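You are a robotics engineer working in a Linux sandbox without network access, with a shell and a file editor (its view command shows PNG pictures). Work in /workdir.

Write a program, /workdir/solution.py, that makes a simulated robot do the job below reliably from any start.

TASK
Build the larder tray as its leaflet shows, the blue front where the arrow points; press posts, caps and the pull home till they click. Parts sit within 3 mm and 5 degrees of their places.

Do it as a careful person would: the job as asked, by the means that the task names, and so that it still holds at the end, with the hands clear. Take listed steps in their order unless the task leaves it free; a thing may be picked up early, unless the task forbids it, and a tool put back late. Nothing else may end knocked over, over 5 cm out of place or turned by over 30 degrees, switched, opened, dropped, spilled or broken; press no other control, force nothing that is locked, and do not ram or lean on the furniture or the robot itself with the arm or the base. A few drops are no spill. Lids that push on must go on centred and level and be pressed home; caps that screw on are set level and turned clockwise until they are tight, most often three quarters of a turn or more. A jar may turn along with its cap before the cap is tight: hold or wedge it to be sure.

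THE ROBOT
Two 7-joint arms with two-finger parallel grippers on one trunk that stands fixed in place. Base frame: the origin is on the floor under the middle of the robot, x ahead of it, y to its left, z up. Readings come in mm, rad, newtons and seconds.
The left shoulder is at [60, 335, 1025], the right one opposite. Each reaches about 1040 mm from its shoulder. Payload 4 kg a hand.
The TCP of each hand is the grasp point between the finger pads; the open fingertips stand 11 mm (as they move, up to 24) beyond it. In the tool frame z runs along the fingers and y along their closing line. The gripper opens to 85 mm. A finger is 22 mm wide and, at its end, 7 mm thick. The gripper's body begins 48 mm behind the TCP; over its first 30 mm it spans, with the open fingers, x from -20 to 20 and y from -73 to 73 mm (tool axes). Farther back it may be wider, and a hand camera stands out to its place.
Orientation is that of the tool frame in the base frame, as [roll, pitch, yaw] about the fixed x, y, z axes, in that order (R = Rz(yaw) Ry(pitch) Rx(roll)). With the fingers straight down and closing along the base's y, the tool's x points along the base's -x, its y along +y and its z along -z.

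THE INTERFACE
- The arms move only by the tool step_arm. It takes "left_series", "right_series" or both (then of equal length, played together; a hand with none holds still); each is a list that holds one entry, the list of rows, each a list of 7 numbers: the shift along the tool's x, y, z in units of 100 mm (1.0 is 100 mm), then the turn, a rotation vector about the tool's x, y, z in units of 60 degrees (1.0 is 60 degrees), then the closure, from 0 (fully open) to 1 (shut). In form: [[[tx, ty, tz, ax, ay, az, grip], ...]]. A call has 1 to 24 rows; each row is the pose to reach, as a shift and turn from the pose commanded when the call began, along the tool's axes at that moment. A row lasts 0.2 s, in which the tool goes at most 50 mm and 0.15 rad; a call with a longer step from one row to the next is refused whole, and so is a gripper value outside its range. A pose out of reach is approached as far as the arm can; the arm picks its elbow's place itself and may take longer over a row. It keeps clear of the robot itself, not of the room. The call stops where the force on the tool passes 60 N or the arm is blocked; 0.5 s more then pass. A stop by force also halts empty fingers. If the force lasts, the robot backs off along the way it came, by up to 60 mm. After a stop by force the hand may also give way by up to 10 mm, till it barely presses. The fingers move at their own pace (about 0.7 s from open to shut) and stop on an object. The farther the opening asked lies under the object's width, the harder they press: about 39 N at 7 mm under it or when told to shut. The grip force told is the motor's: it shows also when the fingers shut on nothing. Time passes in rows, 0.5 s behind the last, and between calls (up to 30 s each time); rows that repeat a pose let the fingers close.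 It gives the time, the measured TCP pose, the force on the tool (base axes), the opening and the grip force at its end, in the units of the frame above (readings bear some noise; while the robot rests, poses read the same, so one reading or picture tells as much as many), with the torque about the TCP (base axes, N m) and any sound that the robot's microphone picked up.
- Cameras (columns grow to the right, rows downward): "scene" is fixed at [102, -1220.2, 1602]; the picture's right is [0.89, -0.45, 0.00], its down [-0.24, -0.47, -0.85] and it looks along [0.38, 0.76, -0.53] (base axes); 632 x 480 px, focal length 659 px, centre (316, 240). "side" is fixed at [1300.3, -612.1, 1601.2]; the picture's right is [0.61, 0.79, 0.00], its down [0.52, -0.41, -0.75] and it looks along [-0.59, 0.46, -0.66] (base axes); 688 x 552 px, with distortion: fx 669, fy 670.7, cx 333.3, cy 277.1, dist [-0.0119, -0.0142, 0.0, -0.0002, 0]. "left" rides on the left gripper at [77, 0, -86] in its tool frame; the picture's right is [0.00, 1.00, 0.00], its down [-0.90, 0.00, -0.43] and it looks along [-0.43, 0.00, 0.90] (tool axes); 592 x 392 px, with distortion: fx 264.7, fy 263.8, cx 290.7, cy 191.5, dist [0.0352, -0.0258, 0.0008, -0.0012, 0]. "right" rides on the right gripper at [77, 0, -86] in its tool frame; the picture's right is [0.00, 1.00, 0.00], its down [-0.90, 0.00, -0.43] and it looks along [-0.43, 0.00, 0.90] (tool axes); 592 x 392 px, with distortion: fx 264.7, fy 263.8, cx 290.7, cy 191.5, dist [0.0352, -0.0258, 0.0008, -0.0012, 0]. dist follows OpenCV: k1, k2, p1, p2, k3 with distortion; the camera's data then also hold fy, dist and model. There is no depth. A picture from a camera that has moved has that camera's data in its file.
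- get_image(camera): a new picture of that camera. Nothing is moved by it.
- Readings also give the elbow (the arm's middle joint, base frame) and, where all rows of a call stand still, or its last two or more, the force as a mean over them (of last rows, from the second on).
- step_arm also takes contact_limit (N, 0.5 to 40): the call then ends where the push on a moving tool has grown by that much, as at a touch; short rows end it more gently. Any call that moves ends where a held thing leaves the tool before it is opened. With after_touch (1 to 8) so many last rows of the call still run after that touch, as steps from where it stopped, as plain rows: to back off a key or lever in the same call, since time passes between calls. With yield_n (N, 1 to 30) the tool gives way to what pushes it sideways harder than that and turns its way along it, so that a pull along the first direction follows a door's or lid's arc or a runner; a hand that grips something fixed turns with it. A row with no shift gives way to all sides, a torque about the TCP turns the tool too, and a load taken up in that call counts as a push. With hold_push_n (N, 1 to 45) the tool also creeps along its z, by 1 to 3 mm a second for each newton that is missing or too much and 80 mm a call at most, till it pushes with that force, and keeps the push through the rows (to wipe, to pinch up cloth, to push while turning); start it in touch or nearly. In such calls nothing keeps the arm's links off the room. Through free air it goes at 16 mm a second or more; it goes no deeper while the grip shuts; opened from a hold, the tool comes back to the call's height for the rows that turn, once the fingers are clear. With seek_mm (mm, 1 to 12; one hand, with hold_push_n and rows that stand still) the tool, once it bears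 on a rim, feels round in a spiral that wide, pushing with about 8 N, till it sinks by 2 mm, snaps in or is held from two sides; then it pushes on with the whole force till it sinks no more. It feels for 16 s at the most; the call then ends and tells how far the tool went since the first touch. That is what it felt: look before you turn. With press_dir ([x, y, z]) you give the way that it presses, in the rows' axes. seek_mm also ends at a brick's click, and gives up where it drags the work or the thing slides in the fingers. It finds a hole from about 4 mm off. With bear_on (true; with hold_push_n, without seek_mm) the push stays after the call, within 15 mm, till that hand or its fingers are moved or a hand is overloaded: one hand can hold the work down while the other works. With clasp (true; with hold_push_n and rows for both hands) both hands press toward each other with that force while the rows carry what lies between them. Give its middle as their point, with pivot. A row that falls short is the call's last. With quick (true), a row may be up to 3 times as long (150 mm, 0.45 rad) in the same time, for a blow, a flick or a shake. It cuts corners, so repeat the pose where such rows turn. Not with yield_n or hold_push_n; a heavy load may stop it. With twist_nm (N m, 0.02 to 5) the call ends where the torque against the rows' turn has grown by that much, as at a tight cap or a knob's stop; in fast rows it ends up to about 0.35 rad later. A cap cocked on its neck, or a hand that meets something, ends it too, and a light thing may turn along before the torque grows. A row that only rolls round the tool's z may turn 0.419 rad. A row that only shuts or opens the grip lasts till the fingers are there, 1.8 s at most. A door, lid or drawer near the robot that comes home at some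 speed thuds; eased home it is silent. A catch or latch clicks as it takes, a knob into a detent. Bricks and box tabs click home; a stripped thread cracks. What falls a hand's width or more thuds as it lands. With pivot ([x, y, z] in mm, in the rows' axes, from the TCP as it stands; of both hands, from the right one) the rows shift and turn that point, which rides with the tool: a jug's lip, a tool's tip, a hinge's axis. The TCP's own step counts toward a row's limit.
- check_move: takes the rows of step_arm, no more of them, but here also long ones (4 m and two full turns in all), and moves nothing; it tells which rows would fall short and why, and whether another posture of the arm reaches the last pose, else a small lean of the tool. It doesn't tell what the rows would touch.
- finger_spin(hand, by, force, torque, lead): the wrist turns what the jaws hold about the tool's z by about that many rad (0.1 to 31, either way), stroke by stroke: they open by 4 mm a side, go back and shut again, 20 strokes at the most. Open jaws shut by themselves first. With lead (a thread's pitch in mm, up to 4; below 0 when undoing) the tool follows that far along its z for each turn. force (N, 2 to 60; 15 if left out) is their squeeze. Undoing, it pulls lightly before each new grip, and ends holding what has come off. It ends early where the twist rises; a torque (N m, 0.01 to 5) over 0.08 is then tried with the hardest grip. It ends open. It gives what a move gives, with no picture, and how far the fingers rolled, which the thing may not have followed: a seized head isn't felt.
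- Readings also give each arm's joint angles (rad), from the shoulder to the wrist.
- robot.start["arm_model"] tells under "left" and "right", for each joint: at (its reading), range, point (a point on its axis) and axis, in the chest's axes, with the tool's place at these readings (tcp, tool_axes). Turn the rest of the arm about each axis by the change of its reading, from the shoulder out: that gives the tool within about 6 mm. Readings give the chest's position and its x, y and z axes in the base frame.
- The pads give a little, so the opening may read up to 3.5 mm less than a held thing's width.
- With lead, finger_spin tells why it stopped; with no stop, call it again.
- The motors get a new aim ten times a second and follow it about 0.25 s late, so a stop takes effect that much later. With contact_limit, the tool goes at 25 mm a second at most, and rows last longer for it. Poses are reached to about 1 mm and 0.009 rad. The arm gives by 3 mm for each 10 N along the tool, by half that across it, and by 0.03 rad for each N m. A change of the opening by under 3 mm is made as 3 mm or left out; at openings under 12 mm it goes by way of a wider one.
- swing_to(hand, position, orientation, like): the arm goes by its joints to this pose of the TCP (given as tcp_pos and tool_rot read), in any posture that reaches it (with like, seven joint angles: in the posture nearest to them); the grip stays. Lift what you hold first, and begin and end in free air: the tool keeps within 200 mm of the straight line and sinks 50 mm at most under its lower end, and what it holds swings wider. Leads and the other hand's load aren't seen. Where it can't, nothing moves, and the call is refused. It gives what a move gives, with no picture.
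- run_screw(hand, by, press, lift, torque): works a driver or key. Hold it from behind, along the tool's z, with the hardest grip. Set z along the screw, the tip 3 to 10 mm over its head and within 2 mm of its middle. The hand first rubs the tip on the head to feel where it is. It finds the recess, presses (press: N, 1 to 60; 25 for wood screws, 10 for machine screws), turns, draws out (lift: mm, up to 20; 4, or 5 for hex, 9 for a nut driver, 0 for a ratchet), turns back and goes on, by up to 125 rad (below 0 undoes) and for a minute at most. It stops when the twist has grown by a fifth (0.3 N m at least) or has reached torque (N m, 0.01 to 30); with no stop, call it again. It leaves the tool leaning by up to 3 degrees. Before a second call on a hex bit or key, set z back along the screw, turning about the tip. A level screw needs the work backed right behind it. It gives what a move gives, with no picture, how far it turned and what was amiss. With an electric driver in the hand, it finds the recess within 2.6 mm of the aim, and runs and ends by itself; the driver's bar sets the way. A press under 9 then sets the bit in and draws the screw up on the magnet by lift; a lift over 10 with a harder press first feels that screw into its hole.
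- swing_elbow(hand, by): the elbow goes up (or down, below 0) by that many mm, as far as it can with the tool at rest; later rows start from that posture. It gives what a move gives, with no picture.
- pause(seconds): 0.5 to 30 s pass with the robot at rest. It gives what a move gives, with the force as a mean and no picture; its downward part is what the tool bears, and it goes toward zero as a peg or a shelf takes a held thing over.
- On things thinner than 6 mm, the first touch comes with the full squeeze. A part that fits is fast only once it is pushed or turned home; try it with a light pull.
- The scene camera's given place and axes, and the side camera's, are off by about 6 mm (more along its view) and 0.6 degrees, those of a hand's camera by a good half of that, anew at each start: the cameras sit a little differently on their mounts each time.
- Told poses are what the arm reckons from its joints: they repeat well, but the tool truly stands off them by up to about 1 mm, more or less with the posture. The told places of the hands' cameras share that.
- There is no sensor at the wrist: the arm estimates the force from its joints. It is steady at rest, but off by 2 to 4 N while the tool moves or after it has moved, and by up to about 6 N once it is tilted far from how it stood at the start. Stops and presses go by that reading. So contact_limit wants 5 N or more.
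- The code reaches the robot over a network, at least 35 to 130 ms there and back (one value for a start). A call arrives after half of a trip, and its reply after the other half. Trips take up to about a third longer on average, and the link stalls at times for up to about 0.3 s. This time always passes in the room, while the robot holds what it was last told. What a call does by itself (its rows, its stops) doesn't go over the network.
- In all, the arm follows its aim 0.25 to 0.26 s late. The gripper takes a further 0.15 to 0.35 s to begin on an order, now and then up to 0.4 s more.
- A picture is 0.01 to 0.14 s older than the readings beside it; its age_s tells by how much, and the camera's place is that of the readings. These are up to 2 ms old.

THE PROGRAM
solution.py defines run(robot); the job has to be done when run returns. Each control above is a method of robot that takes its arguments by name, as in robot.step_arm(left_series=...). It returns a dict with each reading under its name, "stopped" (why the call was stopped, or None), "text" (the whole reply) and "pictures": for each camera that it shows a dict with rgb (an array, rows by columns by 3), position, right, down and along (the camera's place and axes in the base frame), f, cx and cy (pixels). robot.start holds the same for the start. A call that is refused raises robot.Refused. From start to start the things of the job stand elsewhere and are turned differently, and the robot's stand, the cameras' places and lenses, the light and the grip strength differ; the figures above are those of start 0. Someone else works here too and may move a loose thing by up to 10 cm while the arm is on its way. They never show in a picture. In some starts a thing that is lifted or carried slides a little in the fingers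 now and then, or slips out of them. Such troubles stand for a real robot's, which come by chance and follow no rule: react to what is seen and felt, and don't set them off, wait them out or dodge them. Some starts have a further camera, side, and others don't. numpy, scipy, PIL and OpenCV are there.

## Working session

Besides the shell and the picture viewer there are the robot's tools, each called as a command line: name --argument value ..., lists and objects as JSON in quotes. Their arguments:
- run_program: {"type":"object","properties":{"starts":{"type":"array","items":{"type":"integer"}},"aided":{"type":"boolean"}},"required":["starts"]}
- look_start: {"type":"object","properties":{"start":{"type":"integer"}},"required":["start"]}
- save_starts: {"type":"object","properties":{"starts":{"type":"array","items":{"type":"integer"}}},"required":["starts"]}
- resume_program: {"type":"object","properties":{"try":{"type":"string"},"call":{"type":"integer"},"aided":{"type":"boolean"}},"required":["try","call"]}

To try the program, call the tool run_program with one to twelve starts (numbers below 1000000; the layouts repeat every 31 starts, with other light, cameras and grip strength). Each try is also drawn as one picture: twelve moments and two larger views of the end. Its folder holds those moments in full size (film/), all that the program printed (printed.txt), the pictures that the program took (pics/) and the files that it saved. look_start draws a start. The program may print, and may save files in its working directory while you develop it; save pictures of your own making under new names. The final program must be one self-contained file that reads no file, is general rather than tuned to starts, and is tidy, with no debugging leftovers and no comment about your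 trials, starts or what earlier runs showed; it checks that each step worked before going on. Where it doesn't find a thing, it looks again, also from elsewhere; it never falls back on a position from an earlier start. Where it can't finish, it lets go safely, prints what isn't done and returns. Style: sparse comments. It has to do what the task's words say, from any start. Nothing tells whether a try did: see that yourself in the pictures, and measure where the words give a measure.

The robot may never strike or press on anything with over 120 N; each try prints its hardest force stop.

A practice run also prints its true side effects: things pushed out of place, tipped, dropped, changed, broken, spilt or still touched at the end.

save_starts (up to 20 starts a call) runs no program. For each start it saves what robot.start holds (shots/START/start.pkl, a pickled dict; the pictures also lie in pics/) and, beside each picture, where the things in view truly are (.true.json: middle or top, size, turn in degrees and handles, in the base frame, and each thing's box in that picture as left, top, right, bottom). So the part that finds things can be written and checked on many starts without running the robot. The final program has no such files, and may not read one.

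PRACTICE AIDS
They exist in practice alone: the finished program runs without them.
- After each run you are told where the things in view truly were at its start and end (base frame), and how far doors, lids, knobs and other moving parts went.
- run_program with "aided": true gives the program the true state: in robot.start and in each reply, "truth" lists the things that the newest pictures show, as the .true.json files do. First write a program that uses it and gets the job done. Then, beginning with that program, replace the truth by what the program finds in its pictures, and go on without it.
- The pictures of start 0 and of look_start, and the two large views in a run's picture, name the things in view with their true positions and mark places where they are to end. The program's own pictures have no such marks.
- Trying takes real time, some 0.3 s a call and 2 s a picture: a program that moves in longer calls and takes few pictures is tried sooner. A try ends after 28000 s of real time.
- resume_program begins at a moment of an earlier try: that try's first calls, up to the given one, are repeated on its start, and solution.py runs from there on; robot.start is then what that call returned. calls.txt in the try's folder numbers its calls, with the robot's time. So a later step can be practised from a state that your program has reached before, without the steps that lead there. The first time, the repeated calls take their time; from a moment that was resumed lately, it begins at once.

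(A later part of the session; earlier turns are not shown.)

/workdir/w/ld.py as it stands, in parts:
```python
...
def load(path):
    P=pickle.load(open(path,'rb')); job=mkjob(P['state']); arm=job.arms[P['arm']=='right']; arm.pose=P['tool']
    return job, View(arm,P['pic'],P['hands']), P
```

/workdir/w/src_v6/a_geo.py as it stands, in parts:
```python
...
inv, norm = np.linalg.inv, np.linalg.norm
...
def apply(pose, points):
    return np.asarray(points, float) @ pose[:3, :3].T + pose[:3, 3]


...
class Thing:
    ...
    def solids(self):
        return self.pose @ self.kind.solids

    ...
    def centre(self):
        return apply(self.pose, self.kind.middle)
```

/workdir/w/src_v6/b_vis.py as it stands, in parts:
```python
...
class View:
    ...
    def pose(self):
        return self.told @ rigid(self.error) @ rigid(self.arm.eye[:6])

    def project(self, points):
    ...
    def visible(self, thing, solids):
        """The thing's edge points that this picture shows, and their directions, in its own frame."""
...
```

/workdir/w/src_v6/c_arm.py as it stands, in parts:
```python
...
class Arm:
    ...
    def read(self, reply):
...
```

View /workdir/runs/033_start1/v1389_pull.jpg

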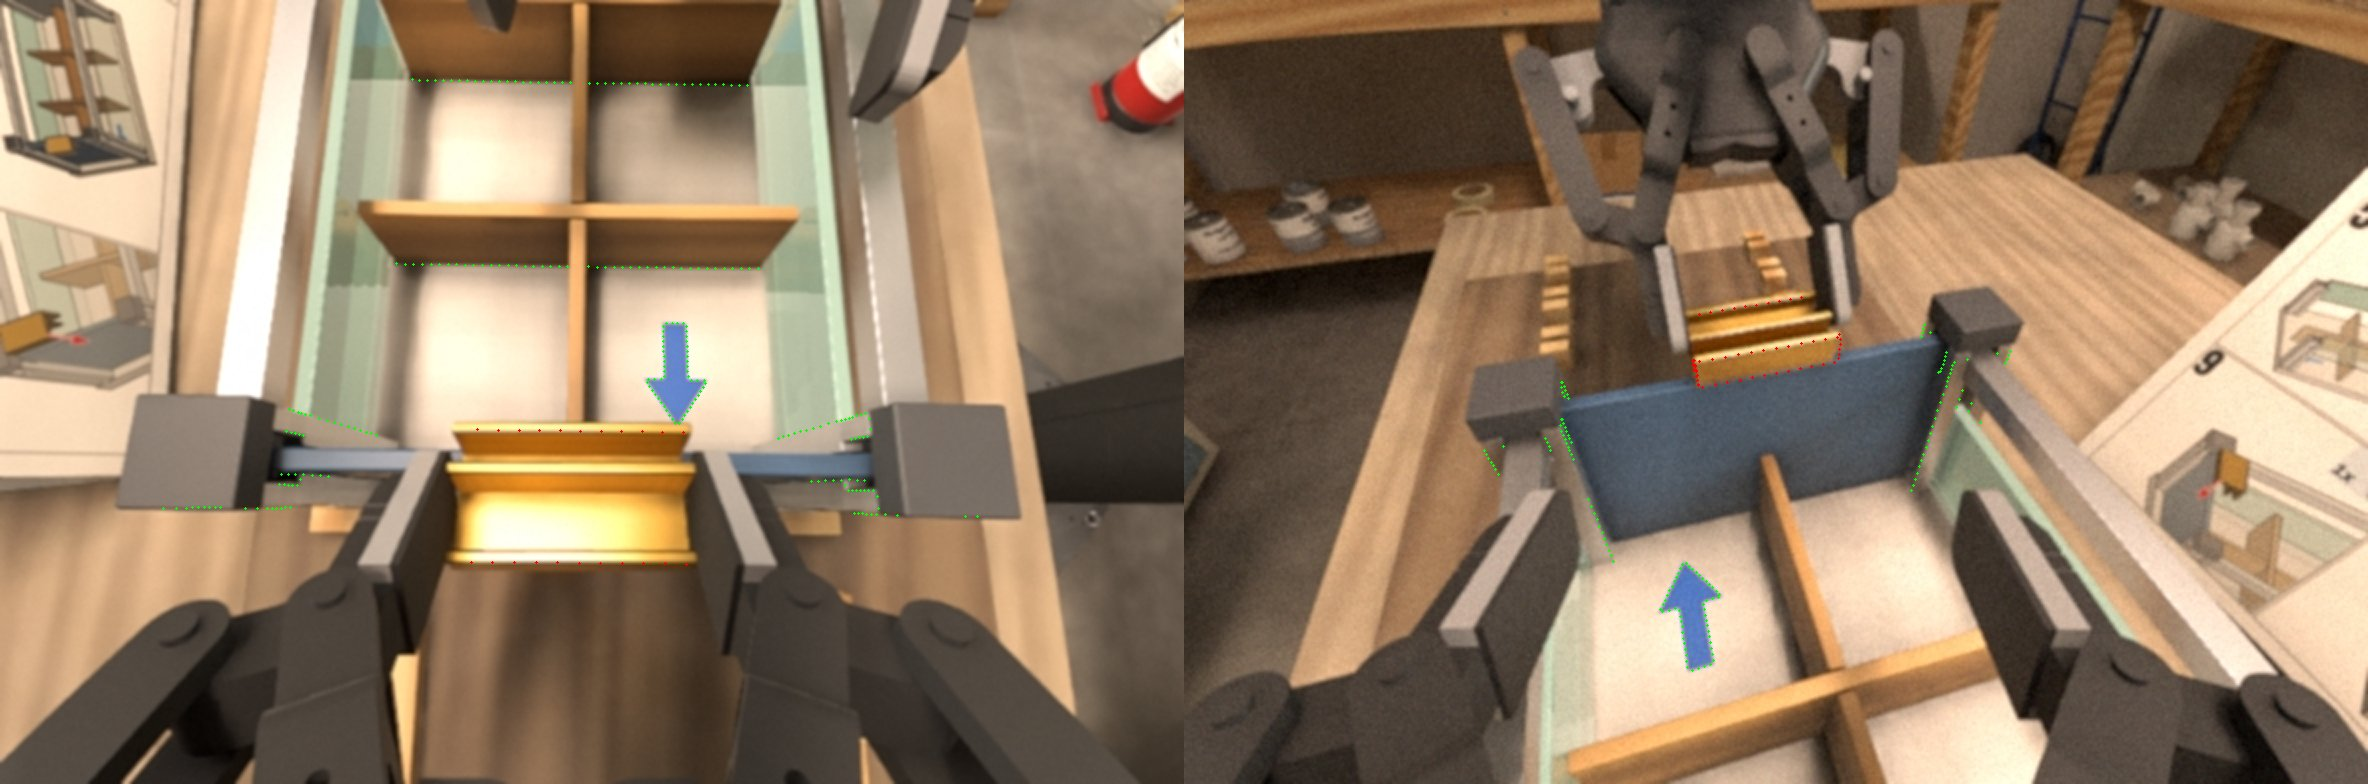

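View /workdir/runs/033_start1/v1229_settle.jpg

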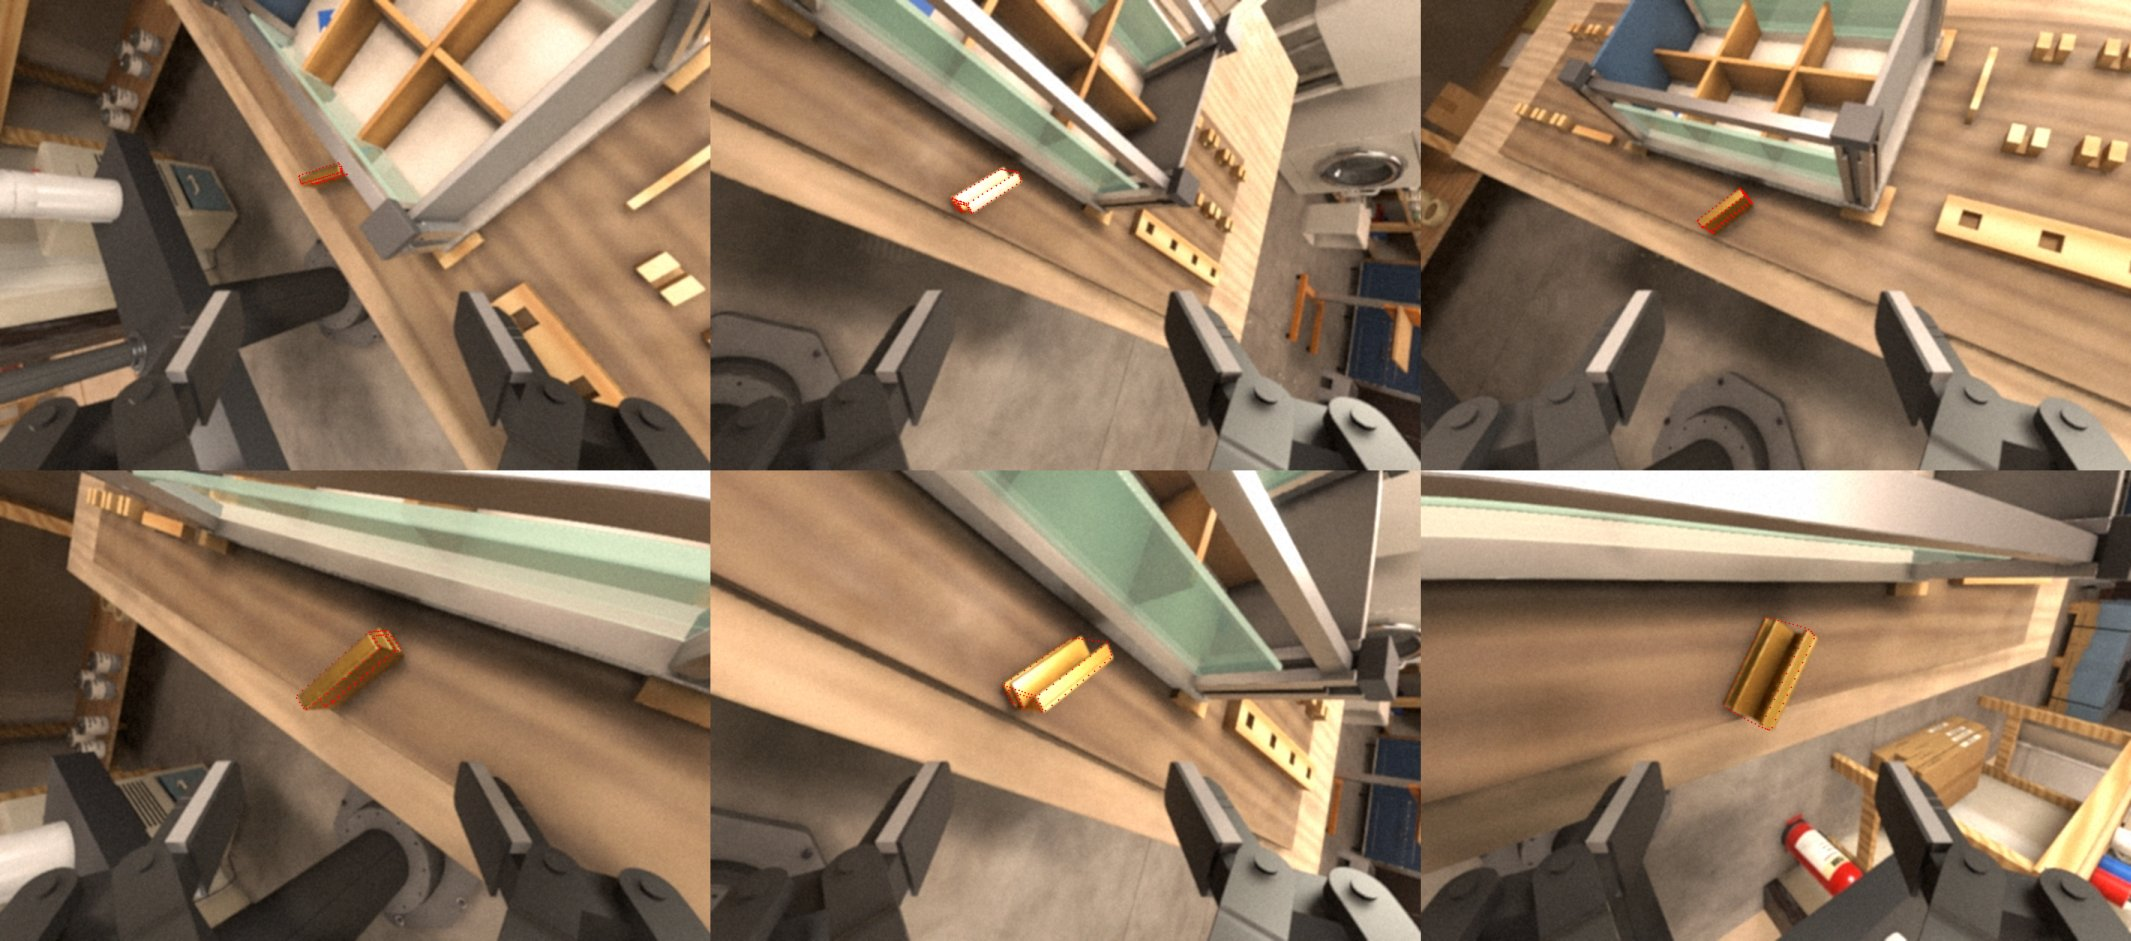

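View /workdir/runs/033_start1/v1305_settle.jpg

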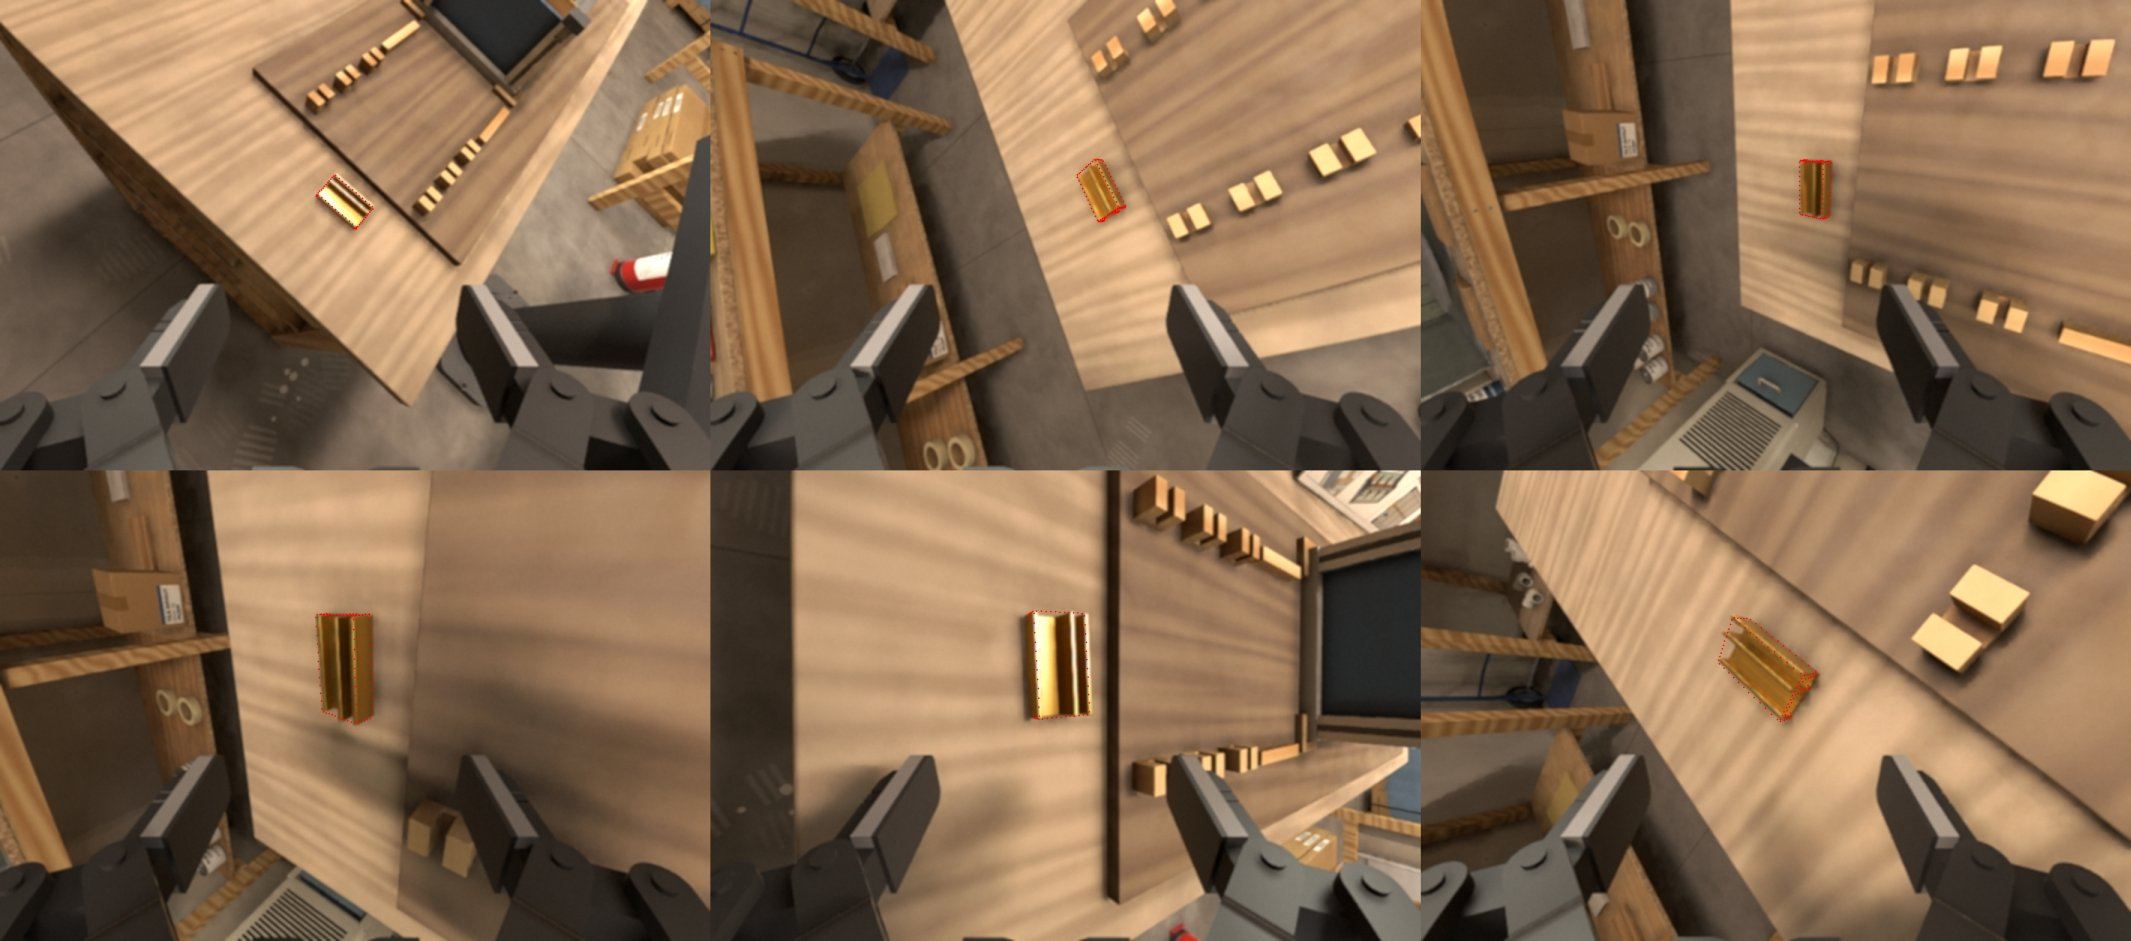

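```bash
cd /workdir/w; cat src/b_vis.py
```

```text
# ---------------------------------------------------------------- vision

CAMERA = at(77, 0, -86) @ turn(Y, -25.5) @ turn(Z, 90)
VIEW_SPREAD = spread(0.4, 0.4, 0.4, 0.06, 0.06, 0.06)
EYE_SPREAD = np.r_[spread(4, 4, 4, 0.6, 0.6, 0.6), 0.006, 0.7, 0.7]
EDGE_NOISE = 0.7


class View:
    """A hand camera's picture. The arm's eye corrects its mount and lens, error this one pose."""

    def __init__(self, arm, picture, hands):
        self.arm, self.lens, self.hands = arm, picture, hands
        self.image = np.asarray(picture['rgb'], np.float32)
        self.told = at(*picture['position'])
        axes = np.array([picture['right'], picture['down'], picture['along']], float).T
        self.told[:3, :3] = Rotation.from_matrix(axes).as_matrix()
        self.error = np.zeros(6)

    def imagined(self, tool, hands):
        other = copy.copy(self)
        other.told, other.hands = tool @ CAMERA, hands
        return other

    @property
    def pose(self):
        return self.told @ rigid(self.error) @ rigid(self.arm.eye[:6])

    def project(self, points):
        local = apply(inv(self.pose), points)
        depth = np.maximum(local[..., 2], 0.6 * np.hypot(local[..., 0], local[..., 1]) + 1e-3)
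        x, y = local[..., 0] / depth, local[..., 1] / depth
        k1, k2, p1, p2, k3 = self.lens.get('dist', np.zeros(5))
        r2 = x * x + y * y
        radial = 1 + r2 * (k1 + r2 * (k2 + r2 * k3))
        u = (x * radial + 2 * p1 * x * y + p2 * (r2 + 2 * x * x)) * self.lens['f']
        v = (y * radial + 2 * p2 * x * y + p1 * (r2 + 2 * y * y)) * self.lens.get('fy', self.lens['f'])
        return np.stack([u, v], -1) * (1 + self.arm.eye[6]) + self.arm.eye[7:] + [self.lens['cx'], self.lens['cy']]

    def inside(self, points):
        pixels = self.project(points)
        return ((pixels > 4) & (pixels < np.array(self.image.shape[1::-1]) - 5)).all(-1)

    def sees(self, points, solids):
        eye = self.pose[:3, 3]
        return self.inside(points) & ~hidden(eye, points, self.hands, 2) & ~hidden(eye, points, solids, 0.7)

    def sample(self, pixels, image=None, smooth=cv2.INTER_LINEAR):
        grid = pixels.reshape(len(pixels), -1, 2).astype(np.float32)
        values = cv2.remap(self.image if image is None else image, grid, None, smooth)
        return values.reshape(pixels.shape[:-1] + (-1,))

    def colour(self, points):
        return self.sample(self.project(points))

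    def normals(self, points, directions):
        tangent = self.project(points + 0.1 * directions) - self.project(points)
        return np.stack([tangent[..., 1], -tangent[..., 0]], -1) / (norm(tangent, axis=-1, keepdims=True) + 1e-9)

    def pulls(self, points, normals):
        """Pixels that each edge moves along its normal for a millimetre along x, y and z."""
        pixels = self.project(points)
        return np.stack([((self.project(points + 0.01 * e) - pixels) * normals).sum(1) * 100 for e in np.eye(3)], 1)

    def visible(self, thing, solids):
        """The thing's edge points that this picture shows, and their directions, in its own frame."""
        points, directions = thing.kind.edges
        world = apply(thing.pose, points)
        shown = self.sees(world, solids) & ~hidden(self.pose[:3, 3], world, thing.solids, -0.02)
        rays = apply(inv(thing.pose), self.pose[:3, 3]) - points
        shown &= abs((rays * directions).sum(1)) < 0.985 * norm(rays, axis=1)
        return points[shown], directions[shown]

    def find_edges(self, points, normals, radius, signed):
        """Distance along each normal to the likeliest edge, in pixels, and that edge's contrast."""
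        span = np.arange(-radius - 1, radius + 1.01, 0.25)
        tangents = normals[:, ::-1] * [-1, 1]
        grid = (self.project(points)[:, None, None] + span[:, None, None] * normals[:, None, None]
                + np.array([-1, 0, 1])[:, None] * tangents[:, None, None])
        profile = self.sample(grid, smooth=cv2.INTER_CUBIC).mean(2)
        change = profile[:, 4:] - profile[:, :-4]
        slope = np.maximum(change.mean(2), 0) if signed else norm(change, axis=2) / math.sqrt(3)
        before, here, after, span = slope[:, :-2], slope[:, 1:-1], slope[:, 2:], span[3:-3]
        score = np.where((here >= before) & (here > after), np.sqrt(here) * np.exp(-(span / radius) ** 2), 0)
        best = np.arange(len(points)), score.argmax(1)
        bend = np.minimum(before[best] - 2 * here[best] + after[best], -1e-6)
        found = score[best] > 0
        return (span[best[1]] + 0.125 * (before[best] - after[best]) / bend) * found, here[best] * found


def wrench(points, pulls, frame):
    local = pulls @ frame[:3, :3]
    return np.c_[local, np.cross(apply(inv(frame), points), local)]


def adjust(views, groups, solids, radii, calibrate=False):
    """Fits the edges of things in the views and returns the share of each thing's edges that match.

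    A group is (things that move as one, a frame, their spread in it); solids(thing) may hide a thing.
    """
    arms = list(dict.fromkeys(view.arm for view in views)) if calibrate else []
    blocks = ([([view], view.error, VIEW_SPREAD) for view in views] + [([arm], arm.eye, EYE_SPREAD) for arm in arms]
              + [(things, np.zeros(6), np.maximum(sigma, 1e-6)) for things, _, sigma in groups])
    ends = np.cumsum([len(value) for _, value, _ in blocks])
    slot = {owner: slice(end - len(value), end) for (owners, value, _), end in zip(blocks, ends) for owner in owners}
    state, sigma = (np.concatenate([block[k] for block in blocks]) for k in (1, 2))
    frames = {thing: frame for things, frame, _ in groups for thing in things}
    first = {thing: thing.pose for thing in frames}
    for k, radius in enumerate(np.repeat(radii, 2)):
        if k % 6 == 0:
            shown = {(view, thing): view.visible(thing, solids(thing)) for view in views for thing in frames}
        normal, right = np.diag(sigma ** -2), -state / sigma ** 2
        matches = {thing: [] for thing in frames}
        for (view, thing), (points, directions) in shown.items():
            if not len(points):
                continue
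            points = apply(thing.pose, points)
            normals = view.normals(points, directions @ thing.pose[:3, :3].T)
            offsets, contrast = view.find_edges(points, normals, radius, thing.kind.bright)
            pulls = view.pulls(points, normals)
            rows = np.zeros((len(points), len(state)))
            rows[:, slot[view]] = -wrench(points, pulls, view.pose)
            rows[:, slot[thing]] = wrench(points, pulls, frames[thing])
            if calibrate:
                zoom = ((view.project(points) - [view.lens['cx'], view.lens['cy']]) * normals).sum(1)
                rows[:, slot[view.arm]] = np.c_[rows[:, slot[view]], zoom, normals]
            weight = contrast ** 2 / (contrast ** 2 + 36) / (1 + (offsets / (radius / 4)) ** 2) / EDGE_NOISE ** 2
            normal += rows.T @ (rows * weight[:, None])
            right += rows.T @ (offsets * weight)
            matches[thing] += list((abs(offsets) < 0.7) & (contrast > 3))
        state = state + np.linalg.solve(normal, right)
        for view in views:
            view.error = state[slot[view]]
        for arm in arms:
            arm.eye = state[slot[arm]]
        for thing, frame in frames.items():
            thing.pose = about(frame, rigid(state[slot[thing]])) @ first[thing]
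    return {thing: sum(hits) / (len(hits) + 5) for thing, hits in matches.items()}


def doubt(views, thing, solids):
    """How far off the thing's corners may be after a fit in these views."""
    normal = np.diag(spread(5, 5, 5, 5, 5, 5) ** -2)
    for view in views:
        points, directions = view.visible(thing, solids)
        points = apply(thing.pose, points)
        rows = wrench(points, view.pulls(points, view.normals(points, directions @ thing.pose[:3, :3].T)), thing.pose)
        normal += rows.T @ rows / EDGE_NOISE ** 2
    rows = wrench(np.repeat(thing.kind.corners, 3, 0), np.tile(np.eye(3), (8, 1)), np.eye(4))
    return math.sqrt(np.trace(rows @ inv(normal) @ rows.T) / 8)


def search(views, thing, solids, frame, sigma, rounds=6):
    """Moves the thing, within its spread, to where its edges lie best on those of the pictures."""
    rng = np.random.default_rng(0)
    evidence = []
    for view in views:
        points, directions = view.visible(thing, solids)
        if len(points):
            keep = rng.permutation(len(points))[:220]
            points = apply(thing.pose, points[keep])
            normals = view.normals(points, directions[keep] @ thing.pose[:3, :3].T)
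            soft = cv2.GaussianBlur(view.image, None, 0.6)
            slopes = [cv2.Sobel(soft, cv2.CV_32F, dx, 1 - dx, scale=0.125) for dx in (1, 0)]
            evidence.append((view, points, normals.astype(np.float32), slopes))
    best = np.zeros(6)
    for k in range(rounds):
        tries = best + rng.normal(size=(600, 6)) * (rng.random((600, 6)) < (0.8, 0.4)[k % 2]) * (1.2, 0.8, 0.3)[k % 3]
        tries[0] = best
        motions = about(frame, rigid(tries * sigma))
        score = -0.4 * (tries ** 2).sum(1)
        for view, points, normals, slopes in evidence:
            pixels = view.project(points @ motions[:, :3, :3].transpose(0, 2, 1) + motions[:, None, :3, 3])
            slope = sum(view.sample(pixels, slopes[c]) * normals[:, c, None] for c in (0, 1))
            slope = np.maximum(slope.mean(2), 0) if thing.kind.bright else norm(slope, axis=2) / math.sqrt(3)
            score += (slope / (slope + 8)).sum(1)
        best = tries[score.argmax()]
    thing.pose = about(frame, rigid(best * sigma)) @ thing.pose


def slide(views, thing, solids):
    """Shifts a long thing along its length if its ends match better there, which its long edges cannot tell."""
    start = thing.pose

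    def score(shift):
        thing.pose, total = start @ at(shift), -(shift / 20) ** 2
        for view in views:
            points, directions = view.visible(thing, solids)
            across = abs(directions[:, X]) < 0.5
            if across.any():
                points = apply(thing.pose, points[across])
                offsets, contrast = view.find_edges(points, view.normals(points, directions[across] @ start[:3, :3].T), 1.5, False)
                total += (contrast / (contrast + 10) * (abs(offsets) < 0.9) - 0.25).sum()
        return total

    shift = max(range(-40, 41), key=score) if thing.kind.half[X] > 40 else 0
    thing.pose = start @ at(shift) if abs(shift) > 2 else start
    return abs(shift) > 2


def plan_view(view, frame, xs, ys):
    """The picture as seen from straight above the frame's xy plane (rows along x), and its points."""
    points = apply(frame, np.stack([*np.meshgrid(xs, ys, indexing='ij'), np.zeros((len(xs), len(ys)))], -1))
    return view.colour(points), points


def blueness(rgb):
    return (rgb[..., 2] - rgb[..., 0]) / (rgb[..., 2] + rgb[..., 0] + 10)


def guess_base(view):
    """Rough pose of the white plate, from its outline and its arrow."""
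    best, span = (-1, None), np.arange(-220, 221, 4.0)
    x, y = np.meshgrid(span, span, indexing='ij')
    for height in (738, 768, 798):
        image, points = plan_view(view, at(z=height), np.arange(280, 1150, 4.0), np.arange(-800, 800, 4.0))
        white = image.min(2)
        for yaw in range(-90, 90, 5):
            c, s = math.cos(yaw * DEG), math.sin(yaw * DEG)
            outside = np.maximum(abs(c * x + s * y) - 105, abs(c * y - s * x) - 165)
            inner, rim = (outside < 0) & (outside > -40), (outside > 0) & (outside < 25)
            score = cv2.filter2D(white, -1, (inner / inner.sum() - rim / rim.sum()).astype(np.float32))
            peak = np.unravel_index(score.argmax(), score.shape)
            if score[peak] > best[0]:
                best = score[peak], at(*points[peak]) @ turn(Z, yaw)
    arrow = [(x, y, 0) for x in range(-65, -24, 4) for y in range(75, 136, 4)]
    return max((best[1], best[1] @ turn(Z, 180)), key=lambda pose: blueness(view.colour(apply(pose, arrow))).std())


def greyness(view, frame):
    """Per pixel: 0 for the colour of the wood, 1 for the grey of the gripper and the caps."""
    tint = blueness(cv2.GaussianBlur(view.image, None, 0.8))
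    wood = apply(frame, [(x, y, TABLE_TOP) for x in range(-215, 200, 10) for y in range(-590, 591, 10)])
    warm = np.percentile(view.sample(view.project(wood[view.inside(wood)]), tint), 25)
    grey = max(np.median(tint[-len(tint) // 10:]), warm + 0.12)
    return np.clip((tint - warm) / (grey - warm), 0, 1).astype(np.float32)


def grey_spots(view, frame, solids):
    """Places on the table where the picture shows something grey of about a cap's size."""
    _, points = plan_view(view, frame @ at(z=TABLE_TOP), *(np.arange(*span, 2.0) for span in TABLE.T))
    rays = view.pose[:3, 3] - points
    points = points + rays / rays[..., Z:] * (BOARD_TOP - TABLE_TOP + 4)
    mask = (view.sample(view.project(points), greyness(view, frame))[..., 0] > 0.55) & view.inside(points)
    mask[mask] = view.sees(points[mask], solids)
    count, labels = cv2.connectedComponents(cv2.morphologyEx(mask.astype(np.uint8), cv2.MORPH_OPEN, np.ones((5, 5))))
    blobs = [points[labels == k] for k in range(1, count)]
    return [blob.mean(0) for blob in blobs if len(blob) > 50 and np.ptp(blob, axis=0).max() < 90]


def guess_cap(views, spot, frame):
    """Pose of a cap-shaped box near the spot that is grey within and whose edges lie on those of the pictures."""
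    rng, half, faces = np.random.default_rng(0), CAP.half, CUBE_EDGES.mean(1)
    points = (faces[:, None] + np.linspace(-0.8, 0.8, 5)[:, None] * (CUBE_EDGES[:, :1] - faces[:, None])) * half
    greys = [greyness(view, frame) for view in views]
    poses = at(*spot) @ rigid(np.c_[rng.normal(size=(20000, 3)) * 5, Rotation.random(20000, random_state=0).as_rotvec()])
    for size in np.geomspace(1, 0.06, 14):
        axes, centres, score = poses[:, :3, :3], poses[:, :3, 3], 0
        for view, grey in zip(views, greys):
            pixels = view.project(np.einsum('nij,epj->nepi', axes, points) + centres[:, None, None])
            middle = view.project(centres[:, None, None])
            shown = (np.einsum('nji,nj->ni', axes, view.pose[:3, 3] - centres)[:, None] * faces > half).any(2)
            tangent = pixels[:, :, -1:] - pixels[:, :, :1]
            length = norm(tangent, axis=-1) + 1e-6
            soft = cv2.GaussianBlur(np.log(view.image.mean(2) + 15), None, 0.6 + 2 * size)
            slope = view.sample(pixels, np.dstack(np.gradient(soft)) * np.float32(1.1 + 2 * size))
            slope = abs(slope[..., 1] * tangent[..., 1] - slope[..., 0] * tangent[..., 0]) / length
            score += ((slope / (slope + 0.04) - 0.3) * length * shown[..., None]).sum((1, 2)) / 1500
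            score += np.minimum(view.sample(middle + 0.88 * (pixels - middle), grey), 0.7).mean((1, 2, 3))
        best = poses[np.argsort(-score)[:max(10, int(300 * size))]]
        shake = rigid(rng.normal(size=(3000, 6)) * spread(2.5, 2.5, 2.5, 12, 12, 12) * size)
        poses = np.concatenate([best, best[rng.integers(len(best), size=3000)] @ shake])
    return poses[0] @ at(z=-half[Z])


def right_way_up(views, pose):
    """The cap's pose or its flipped one, by whether the face that is seen best has the hole."""
    def facing(pair):
        eye = apply(inv(pair[1]), pair[0].pose[:3, 3])
        return eye[Z] / norm(eye)
    view, pose = max(itertools.product(views, (pose, pose @ CAP_FLIP)), key=facing)
    face = view.colour(apply(pose, [[(x, y, CAP.top) for x in range(-7, 8)] for y in range(-7, 8)])).mean(2)
    dark, usual = np.percentile(cv2.blur(face, (2, 2)), (6, 70))
    return pose @ CAP_FLIP if dark < 0.75 * usual else pose


def skin(half, count=60):
    """Points spread over the faces of a box, and their normals, each as long as its share of the area."""
    points, normals, areas = [], [], 4 * half.prod() / half
    for axis, sign in itertools.product((X, Y, Z), SIGNS):
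        order = np.arange(max(3, int(count * areas[axis] / areas.sum()))) + 0.5
        face = np.full((len(order), 3), float(sign))
        face[:, [k for k in np.argsort(-half) if k != axis]] = 2 * np.c_[order / len(order), order * 0.618 % 1] - 1
        points += list(face * half)
        normals += [np.eye(3)[axis] * sign * areas[axis] / len(order)] * len(order)
    return np.array(points), np.array(normals)


def likelihood(colours, usual, scatter):
    return -np.log(scatter).sum() - 3.5 * np.log1p((((colours - usual) / scatter) ** 2).sum(-1) / 4)


class Clues:
    """A picture without its distortion, rated for a lost part: where its colour fits better than the known things'."""
    FOCAL, HALF = 170, np.float32([200, 132])

    def __init__(self, view, part, frame, things):
        self.kind, self.eye, self.back = part.kind, view.pose[:3, 3], inv(view.pose).astype(np.float32)
        u, v = np.meshgrid(*(np.arange(-half, half + 1) / self.FOCAL for half in self.HALF))
        rays = apply(view.pose, np.dstack([u, v, np.ones(u.shape)]))
        colours = np.log(view.sample(view.project(rays), cv2.GaussianBlur(view.image, None, 0.6)) + 8) @ TINTS.T
        depths = np.array([entry(self.eye, rays, thing.solids, 0) for thing in things])
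        depth = np.minimum(depths.min(0), 1e4)
        hits = apply(inv(frame), self.eye + (rays - self.eye) * depth[..., None])
        valid = view.inside(rays) & (entry(self.eye, rays, view.hands, 2) > depth)
        valid &= ((hits[..., :2] > TABLE[0]) & (hits[..., :2] < TABLE[1])).all(2)
        wood = valid & (hits[..., Z] < BOARD_TOP + 0.1)
        bare = valid if part.pose is None else valid & (entry(self.eye, rays, part.solids, 8) > depth)
        light = np.median(colours[wood & bare], 0) - [*WOOD, 0.15]

        def painted(colour):
            return light + [*colour, 0], np.array([0.07, 0.025, 0.5]) + 0.1 * norm(colour)

        def plain(region):
            usual = np.median(colours[region], 0)
            return usual, np.hypot(1.5 * np.median(abs(colours[region] - usual), 0), [0.015, 0.01, 0.15])

        floors = [valid & (abs(hits[..., Z] - level) < 0.1) for level in (TABLE_TOP, BOARD_TOP, 0)]
        floors = [floor for floor in floors if (floor & bare).sum() > 1500]
        rest = valid & ~np.any(floors, 0)
        regions = [(floor, plain(floor & bare)) for floor in floors] + [(rest & wood, painted(WOOD))]
        regions += [(rest & ~wood & (own == depth), painted(thing.colour)) for thing, own in zip(things, depths)]
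        known = np.full(u.shape, -99.0)
        for region, model in regions:
            near = cv2.dilate(region.astype(np.uint8), np.ones((3, 3))) > 0
            known[near] = np.maximum(known[near], likelihood(colours[near], *model))
        self.odds = valid * np.tanh((likelihood(colours, *painted(part.colour)) - known) / 4)
        self.depth = valid * depth
        down, right = np.gradient(colours * [1, 0.5, 0.5], axis=(0, 1))
        lines = np.dstack([(right ** 2 - down ** 2).sum(2), 2 * (right * down).sum(2)])    # at twice their angle
        strength = np.sqrt(norm(lines, axis=2, keepdims=True) + 1e-12)
        self.lines = lines / strength / (strength + 0.02)

    def lookup(self, image, points, blur):
        """The blurred image at the points, whether they are in sight, their pixels and their depth."""
        local = points.astype(np.float32) @ self.back[:3, :3].T + self.back[:3, 3]
        depth = np.maximum(local[..., Z], 20)
        pixels = np.clip(local[..., :2] / depth[..., None] * self.FOCAL + self.HALF, 0, 2 * self.HALF)
        values = cv2.remap(cv2.GaussianBlur(image.astype(np.float32), None, blur), pixels, None, cv2.INTER_LINEAR)
        column, row = np.rint(pixels).astype(int).transpose(2, 0, 1)
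        return values, depth < self.depth[row, column] + 2 + 2 * blur, pixels, depth

    def rate(self, poses, blur):
        """For a box of the part's size at each pose: the odds within it, the lines round it, and its area."""
        axes, centres, half, faces = poses[:, :3, :3], poses[:, :3, 3], self.kind.half, CUBE_EDGES.mean(1)
        eye = np.einsum('nji,nj->ni', axes, self.eye - centres)
        points, normals = skin(half)
        odds, shown, _, depth = self.lookup(self.odds, points @ axes.transpose(0, 2, 1) + centres[:, None], blur)
        area = shown * np.maximum(eye @ normals.T - (points * normals).sum(1), 0) * self.FOCAL ** 2 / np.maximum(depth, 120) ** 3
        points = (faces + np.linspace(-0.85, 0.85, 7)[:, None, None] * (CUBE_EDGES[:, 0] - faces)).reshape(-1, 3) * half
        lines, shown, pixels, _ = self.lookup(self.lines, points @ axes.transpose(0, 2, 1) + centres[:, None], blur)
        du, dv = np.tile(pixels[:, -12:] - pixels[:, :12], (7, 1)).transpose(2, 0, 1)
        length = np.hypot(du, dv) + 1e-3
        match = (lines[..., 0] * (dv ** 2 - du ** 2) - 2 * lines[..., 1] * du * dv) / length - 0.1 * length
        shown &= np.tile((eye[:, None] * faces > half).any(2), 7)
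        return np.array([(odds * area).sum(1), (match * shown).sum(1) / 7, area.sum(1)])


def guess_part(clues, frame, solids, likely):
    """Pose of the box that best explains the clues without being buried in other things."""
    rng, kind = np.random.default_rng(0), clues[0].kind
    grid = np.stack(np.meshgrid(*(np.arange(*span, 4) for span in TABLE.T), [TABLE_TOP], indexing='ij'), -1)[:, :, 0]
    fall = entry(apply(frame, [0, 0, 1e5]), apply(frame, grid), solids, 0)
    ground = TABLE_TOP + 1e5 * (1 - np.minimum(fall, 1))
    props, ground = cv2.dilate(ground, np.ones((7, 7))), cv2.erode(ground, np.ones((2, 2)))
    points = apply(frame, rng.uniform([*TABLE[0], TABLE_TOP], [*TABLE[1], 120], (600, 600, 3)))
    odds = sum(np.multiply(*clue.lookup(clue.odds, points, 2)[:2]) for clue in clues)
    anchors = points.reshape(-1, 3)[np.argsort(-odds.ravel())[:1500]].repeat(8, 0)
    poses = rigid(np.c_[anchors, Rotation.random(len(anchors), random_state=0).as_rotvec()])
    poses = poses @ rigid(rng.uniform(-1, 1, (len(poses), 6)) * [*kind.half, 0, 0, 0])
    stride = np.r_[np.maximum(8, kind.half / 5), np.minimum(0.44, 20 / np.sqrt(kind.half @ kind.half - kind.half ** 2))]
    for size in np.geomspace(1, 0.05, 22):
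        blur, poses = 0.4 + 2.5 * size, np.concatenate([poses, np.array(likely) @ at(*kind.middle)])
        inside, round_it, _ = sum(clue.rate(poses, blur) for clue in clues)
        local = inv(frame) @ poses
        local = skin(kind.half)[0] @ local[:, :3, :3].transpose(0, 2, 1) + local[:, None, :3, 3]
        i, j = np.clip((local[..., :2] - TABLE[0]) / 4 + 0.5, 0, np.array(ground.shape) - 1).astype(int).transpose(2, 0, 1)
        buried = np.clip(ground[i, j] - local[..., Z] - 2 * blur, 0, 10).mean(1)
        afloat = np.maximum(0, (local[..., Z] - props[i, j]).min(1) - 3 - 5 * blur)
        score = (inside + 2 * (1 + blur) * round_it) * np.exp(-buried / 2 - afloat / 15)
        best = poses[np.argsort(-score)[:int(250 * size)]]
        shake = rigid(rng.normal(size=(2000, 6)) * (rng.random((2000, 6)) < 0.6) * stride * size)
        poses = np.concatenate([best, best[rng.integers(len(best), size=2000)] @ shake])
    return poses[0] @ at(*-kind.middle)
```

```bash
cd /workdir/w; cat ld.py; cat t40.py; cat t39.py | head -50; cat sub.py
```

```text
import pickle,sys,glob,os,time
for f in sorted(glob.glob('/workdir/w/src/[a-y]_*.py')): exec(compile(open(f).read(),f,'exec'))
np.set_printoptions(precision=2, suppress=True, linewidth=200)
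class FakeRobot:
    def __init__(s,n=0): s.start=pickle.load(open(f'/workdir/shots/{n}/start.pkl','rb'))
def mkjob(S,n=0):
    job=Job(FakeRobot(n))
    for t, v in zip([job.base, job.fixtures, *job.parts], S['things']): t.pose, t.done = v[0], v[2]
    for a, v in zip(job.arms, S['arms']):
        a.eye, a.aim, a.closure, k, a.hold = v; a.load = None if k is None else job.parts[k]
    return job
def load(path):
    P=pickle.load(open(path,'rb')); job=mkjob(P['state']); arm=job.arms[P['arm']=='right']; arm.pose=P['tool']
    return job, View(arm,P['pic'],P['hands']), P
exec(open('/workdir/w/ld.py').read())
# replays find_again on recorded views: run part far-views / near-views
def redo(run,k,groups):
    views=[];clues=[];job=None
    for g in groups:
        for n in g:
            j,v,P=load(f'/workdir/runs/{run}/p{n:04d}.pkl')
            if job is None:
                job=j; part=job.parts[k]; part.pose=None; likely=[job.base.pose@p for p in (part.seat,part.home) if p is not None]
            v.arm=job.arms[P['arm']=='right']; views.append(v); clues.append(Clues(v,part,job.base.pose,job.things(part)))
        t=time.time(); part.pose=guess_part(clues,job.base.pose,job.solids(part),likely); likely.append(part.pose)
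        print(apply(inv(job.base.pose),part.centre).round(),round(time.time()-t),end=' ')
    t=time.time(); ok=job.settle(views,part); tr=min(P['truth'],key=lambda t:norm(part.centre-t['centre']))
    print(ok,np.array(tr['centre'])-part.centre,part.pose[Z,:3],'gap',round(gap(part.solids,job.solids(part)),1),round(time.time()-t),flush=True)
    return job,part
if __name__=='__main__':
    import glob
    def near(run,a,b): return [n for n in range(a,b+1) if os.path.exists(f'/workdir/runs/{run}/p{n:04d}.pkl')]
    R='030_start1007'
    redo(R,5,[near(R,290,302),near(R,303,311)])
    redo(R,8,[near(R,450,460),near(R,461,469)])
    redo(R,8,[near(R,482,492),near(R,493,503)])
    job,part=redo(R,8,[near(R,585,598),near(R,599,610)])
    for a in job.arms: a.aim=a.pose=a.park
    t=time.time(); P=job.rescue(part,job.seats(part)); print(P and (P.cost,P.grip.width,P.grip.roll,P.grip.opening),time.time()-t)
    pickle.dump(part.pose,open('pane.pkl','wb'))
exec(open('/workdir/w/ld.py').read())
run=sys.argv[1]; k=int(sys.argv[2]); ims=[]
for n in sys.argv[3:]:
    job,v,P=load(f'/workdir/runs/{run}/p{int(n):04d}.pkl'); part=job.parts[k]
    c=Clues(v,part,job.base.pose,job.things(part))
    o=np.dstack([np.clip(-c.odds,0,1),np.clip(c.odds,0,1),c.depth==0])*255
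    ims.append(np.vstack([cv2.resize(v.image,(592,392)),cv2.resize(o,(592,392))]))
cv2.imwrite('o.jpg',np.hstack(ims)[...,::-1])
def sub(s, a, b, n=1):
    assert s.count(a) >= 1, a
    if n == 1: assert s.count(a) == 1, ('many', a)
    return s.replace(a, b)
def cut(s, a, b, new):
    i = s.index(a); j = s.index(b, i) if b else len(s)
    return s[:i] + new + s[j:]
```

```bash
cd /workdir/w; ls ../runs/033_start1/p12[0-9]*.pkl ../runs/033_start1/p13[01]*.pkl | xargs -n1 basename | tr '\n' ' '; cat > t44.py <<'E'
exec(open('/workdir/w/ld.py').read())
R='/workdir/runs/033_start1/'
def views_of(ns):
    job=None;views=[]
    for n in ns:
        j,v,P=load(R+f'p{n:04d}.pkl')
        job=job or j; v.arm=job.arms[P['arm']=='right']; views.append(v)
    return job,views
def crops(views,th,job,draw=True,half=45,z=7):
    out=[]
    for v in views:
        c=v.project(th.centre[None])[0]; d=norm(v.pose[:3,3]-th.centre); h=half*265/d
        s=300/h/1.0
        M=np.array([[s,0,300-s*c[0]],[0,s,300-s*c[1]]])
        im=cv2.warpAffine(v.image,M,(600,600),flags=cv2.INTER_CUBIC).clip(0,255).astype(np.uint8)
        if draw:
            P,_=v.visible(th,job.solids(th))
            for u in v.project(apply(th.pose,P)): cv2.circle(im,tuple(np.rint(M@[*u,1]).astype(int)),2,(0,0,255),-1)
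        out.append(im)
    return out
if __name__=='__main__':
    import glob
    ns=[int(f[-8:-4]) for f in sorted(glob.glob(R+'p1*.pkl'))]
    job,views=views_of([n for n in ns if 1285<n<=1305]); part=job.parts[-1]
    part.pose=pickle.load(open(R+'f1305.pkl','rb'))[1]
    a=crops(views[-3:],part,job,False)
    job,views=views_of([n for n in ns if 1208<n<=1229]); part=job.parts[-1]
    part.pose=pickle.load(open(R+'f1229.pkl','rb'))[1]
    b=crops(views[-3:],part,job,False)
    cv2.imwrite('o.jpg',np.vstack([np.hstack(a),np.hstack(b)])[...,::-1])
E
OMP_NUM_THREADS=1 python3 t44.py
```

```text
p1200.pkl p1214.pkl p1217.pkl p1220.pkl p1223.pkl p1226.pkl p1229.pkl p1233.pkl p1245.pkl p1246.pkl p1261.pkl p1262.pkl p1264.pkl p1265.pkl p1267.pkl p1268.pkl p1272.pkl p1275.pkl p1290.pkl p1293.pkl p1296.pkl p1299.pkl p1302.pkl p1305.pkl p1311.pkl 
```

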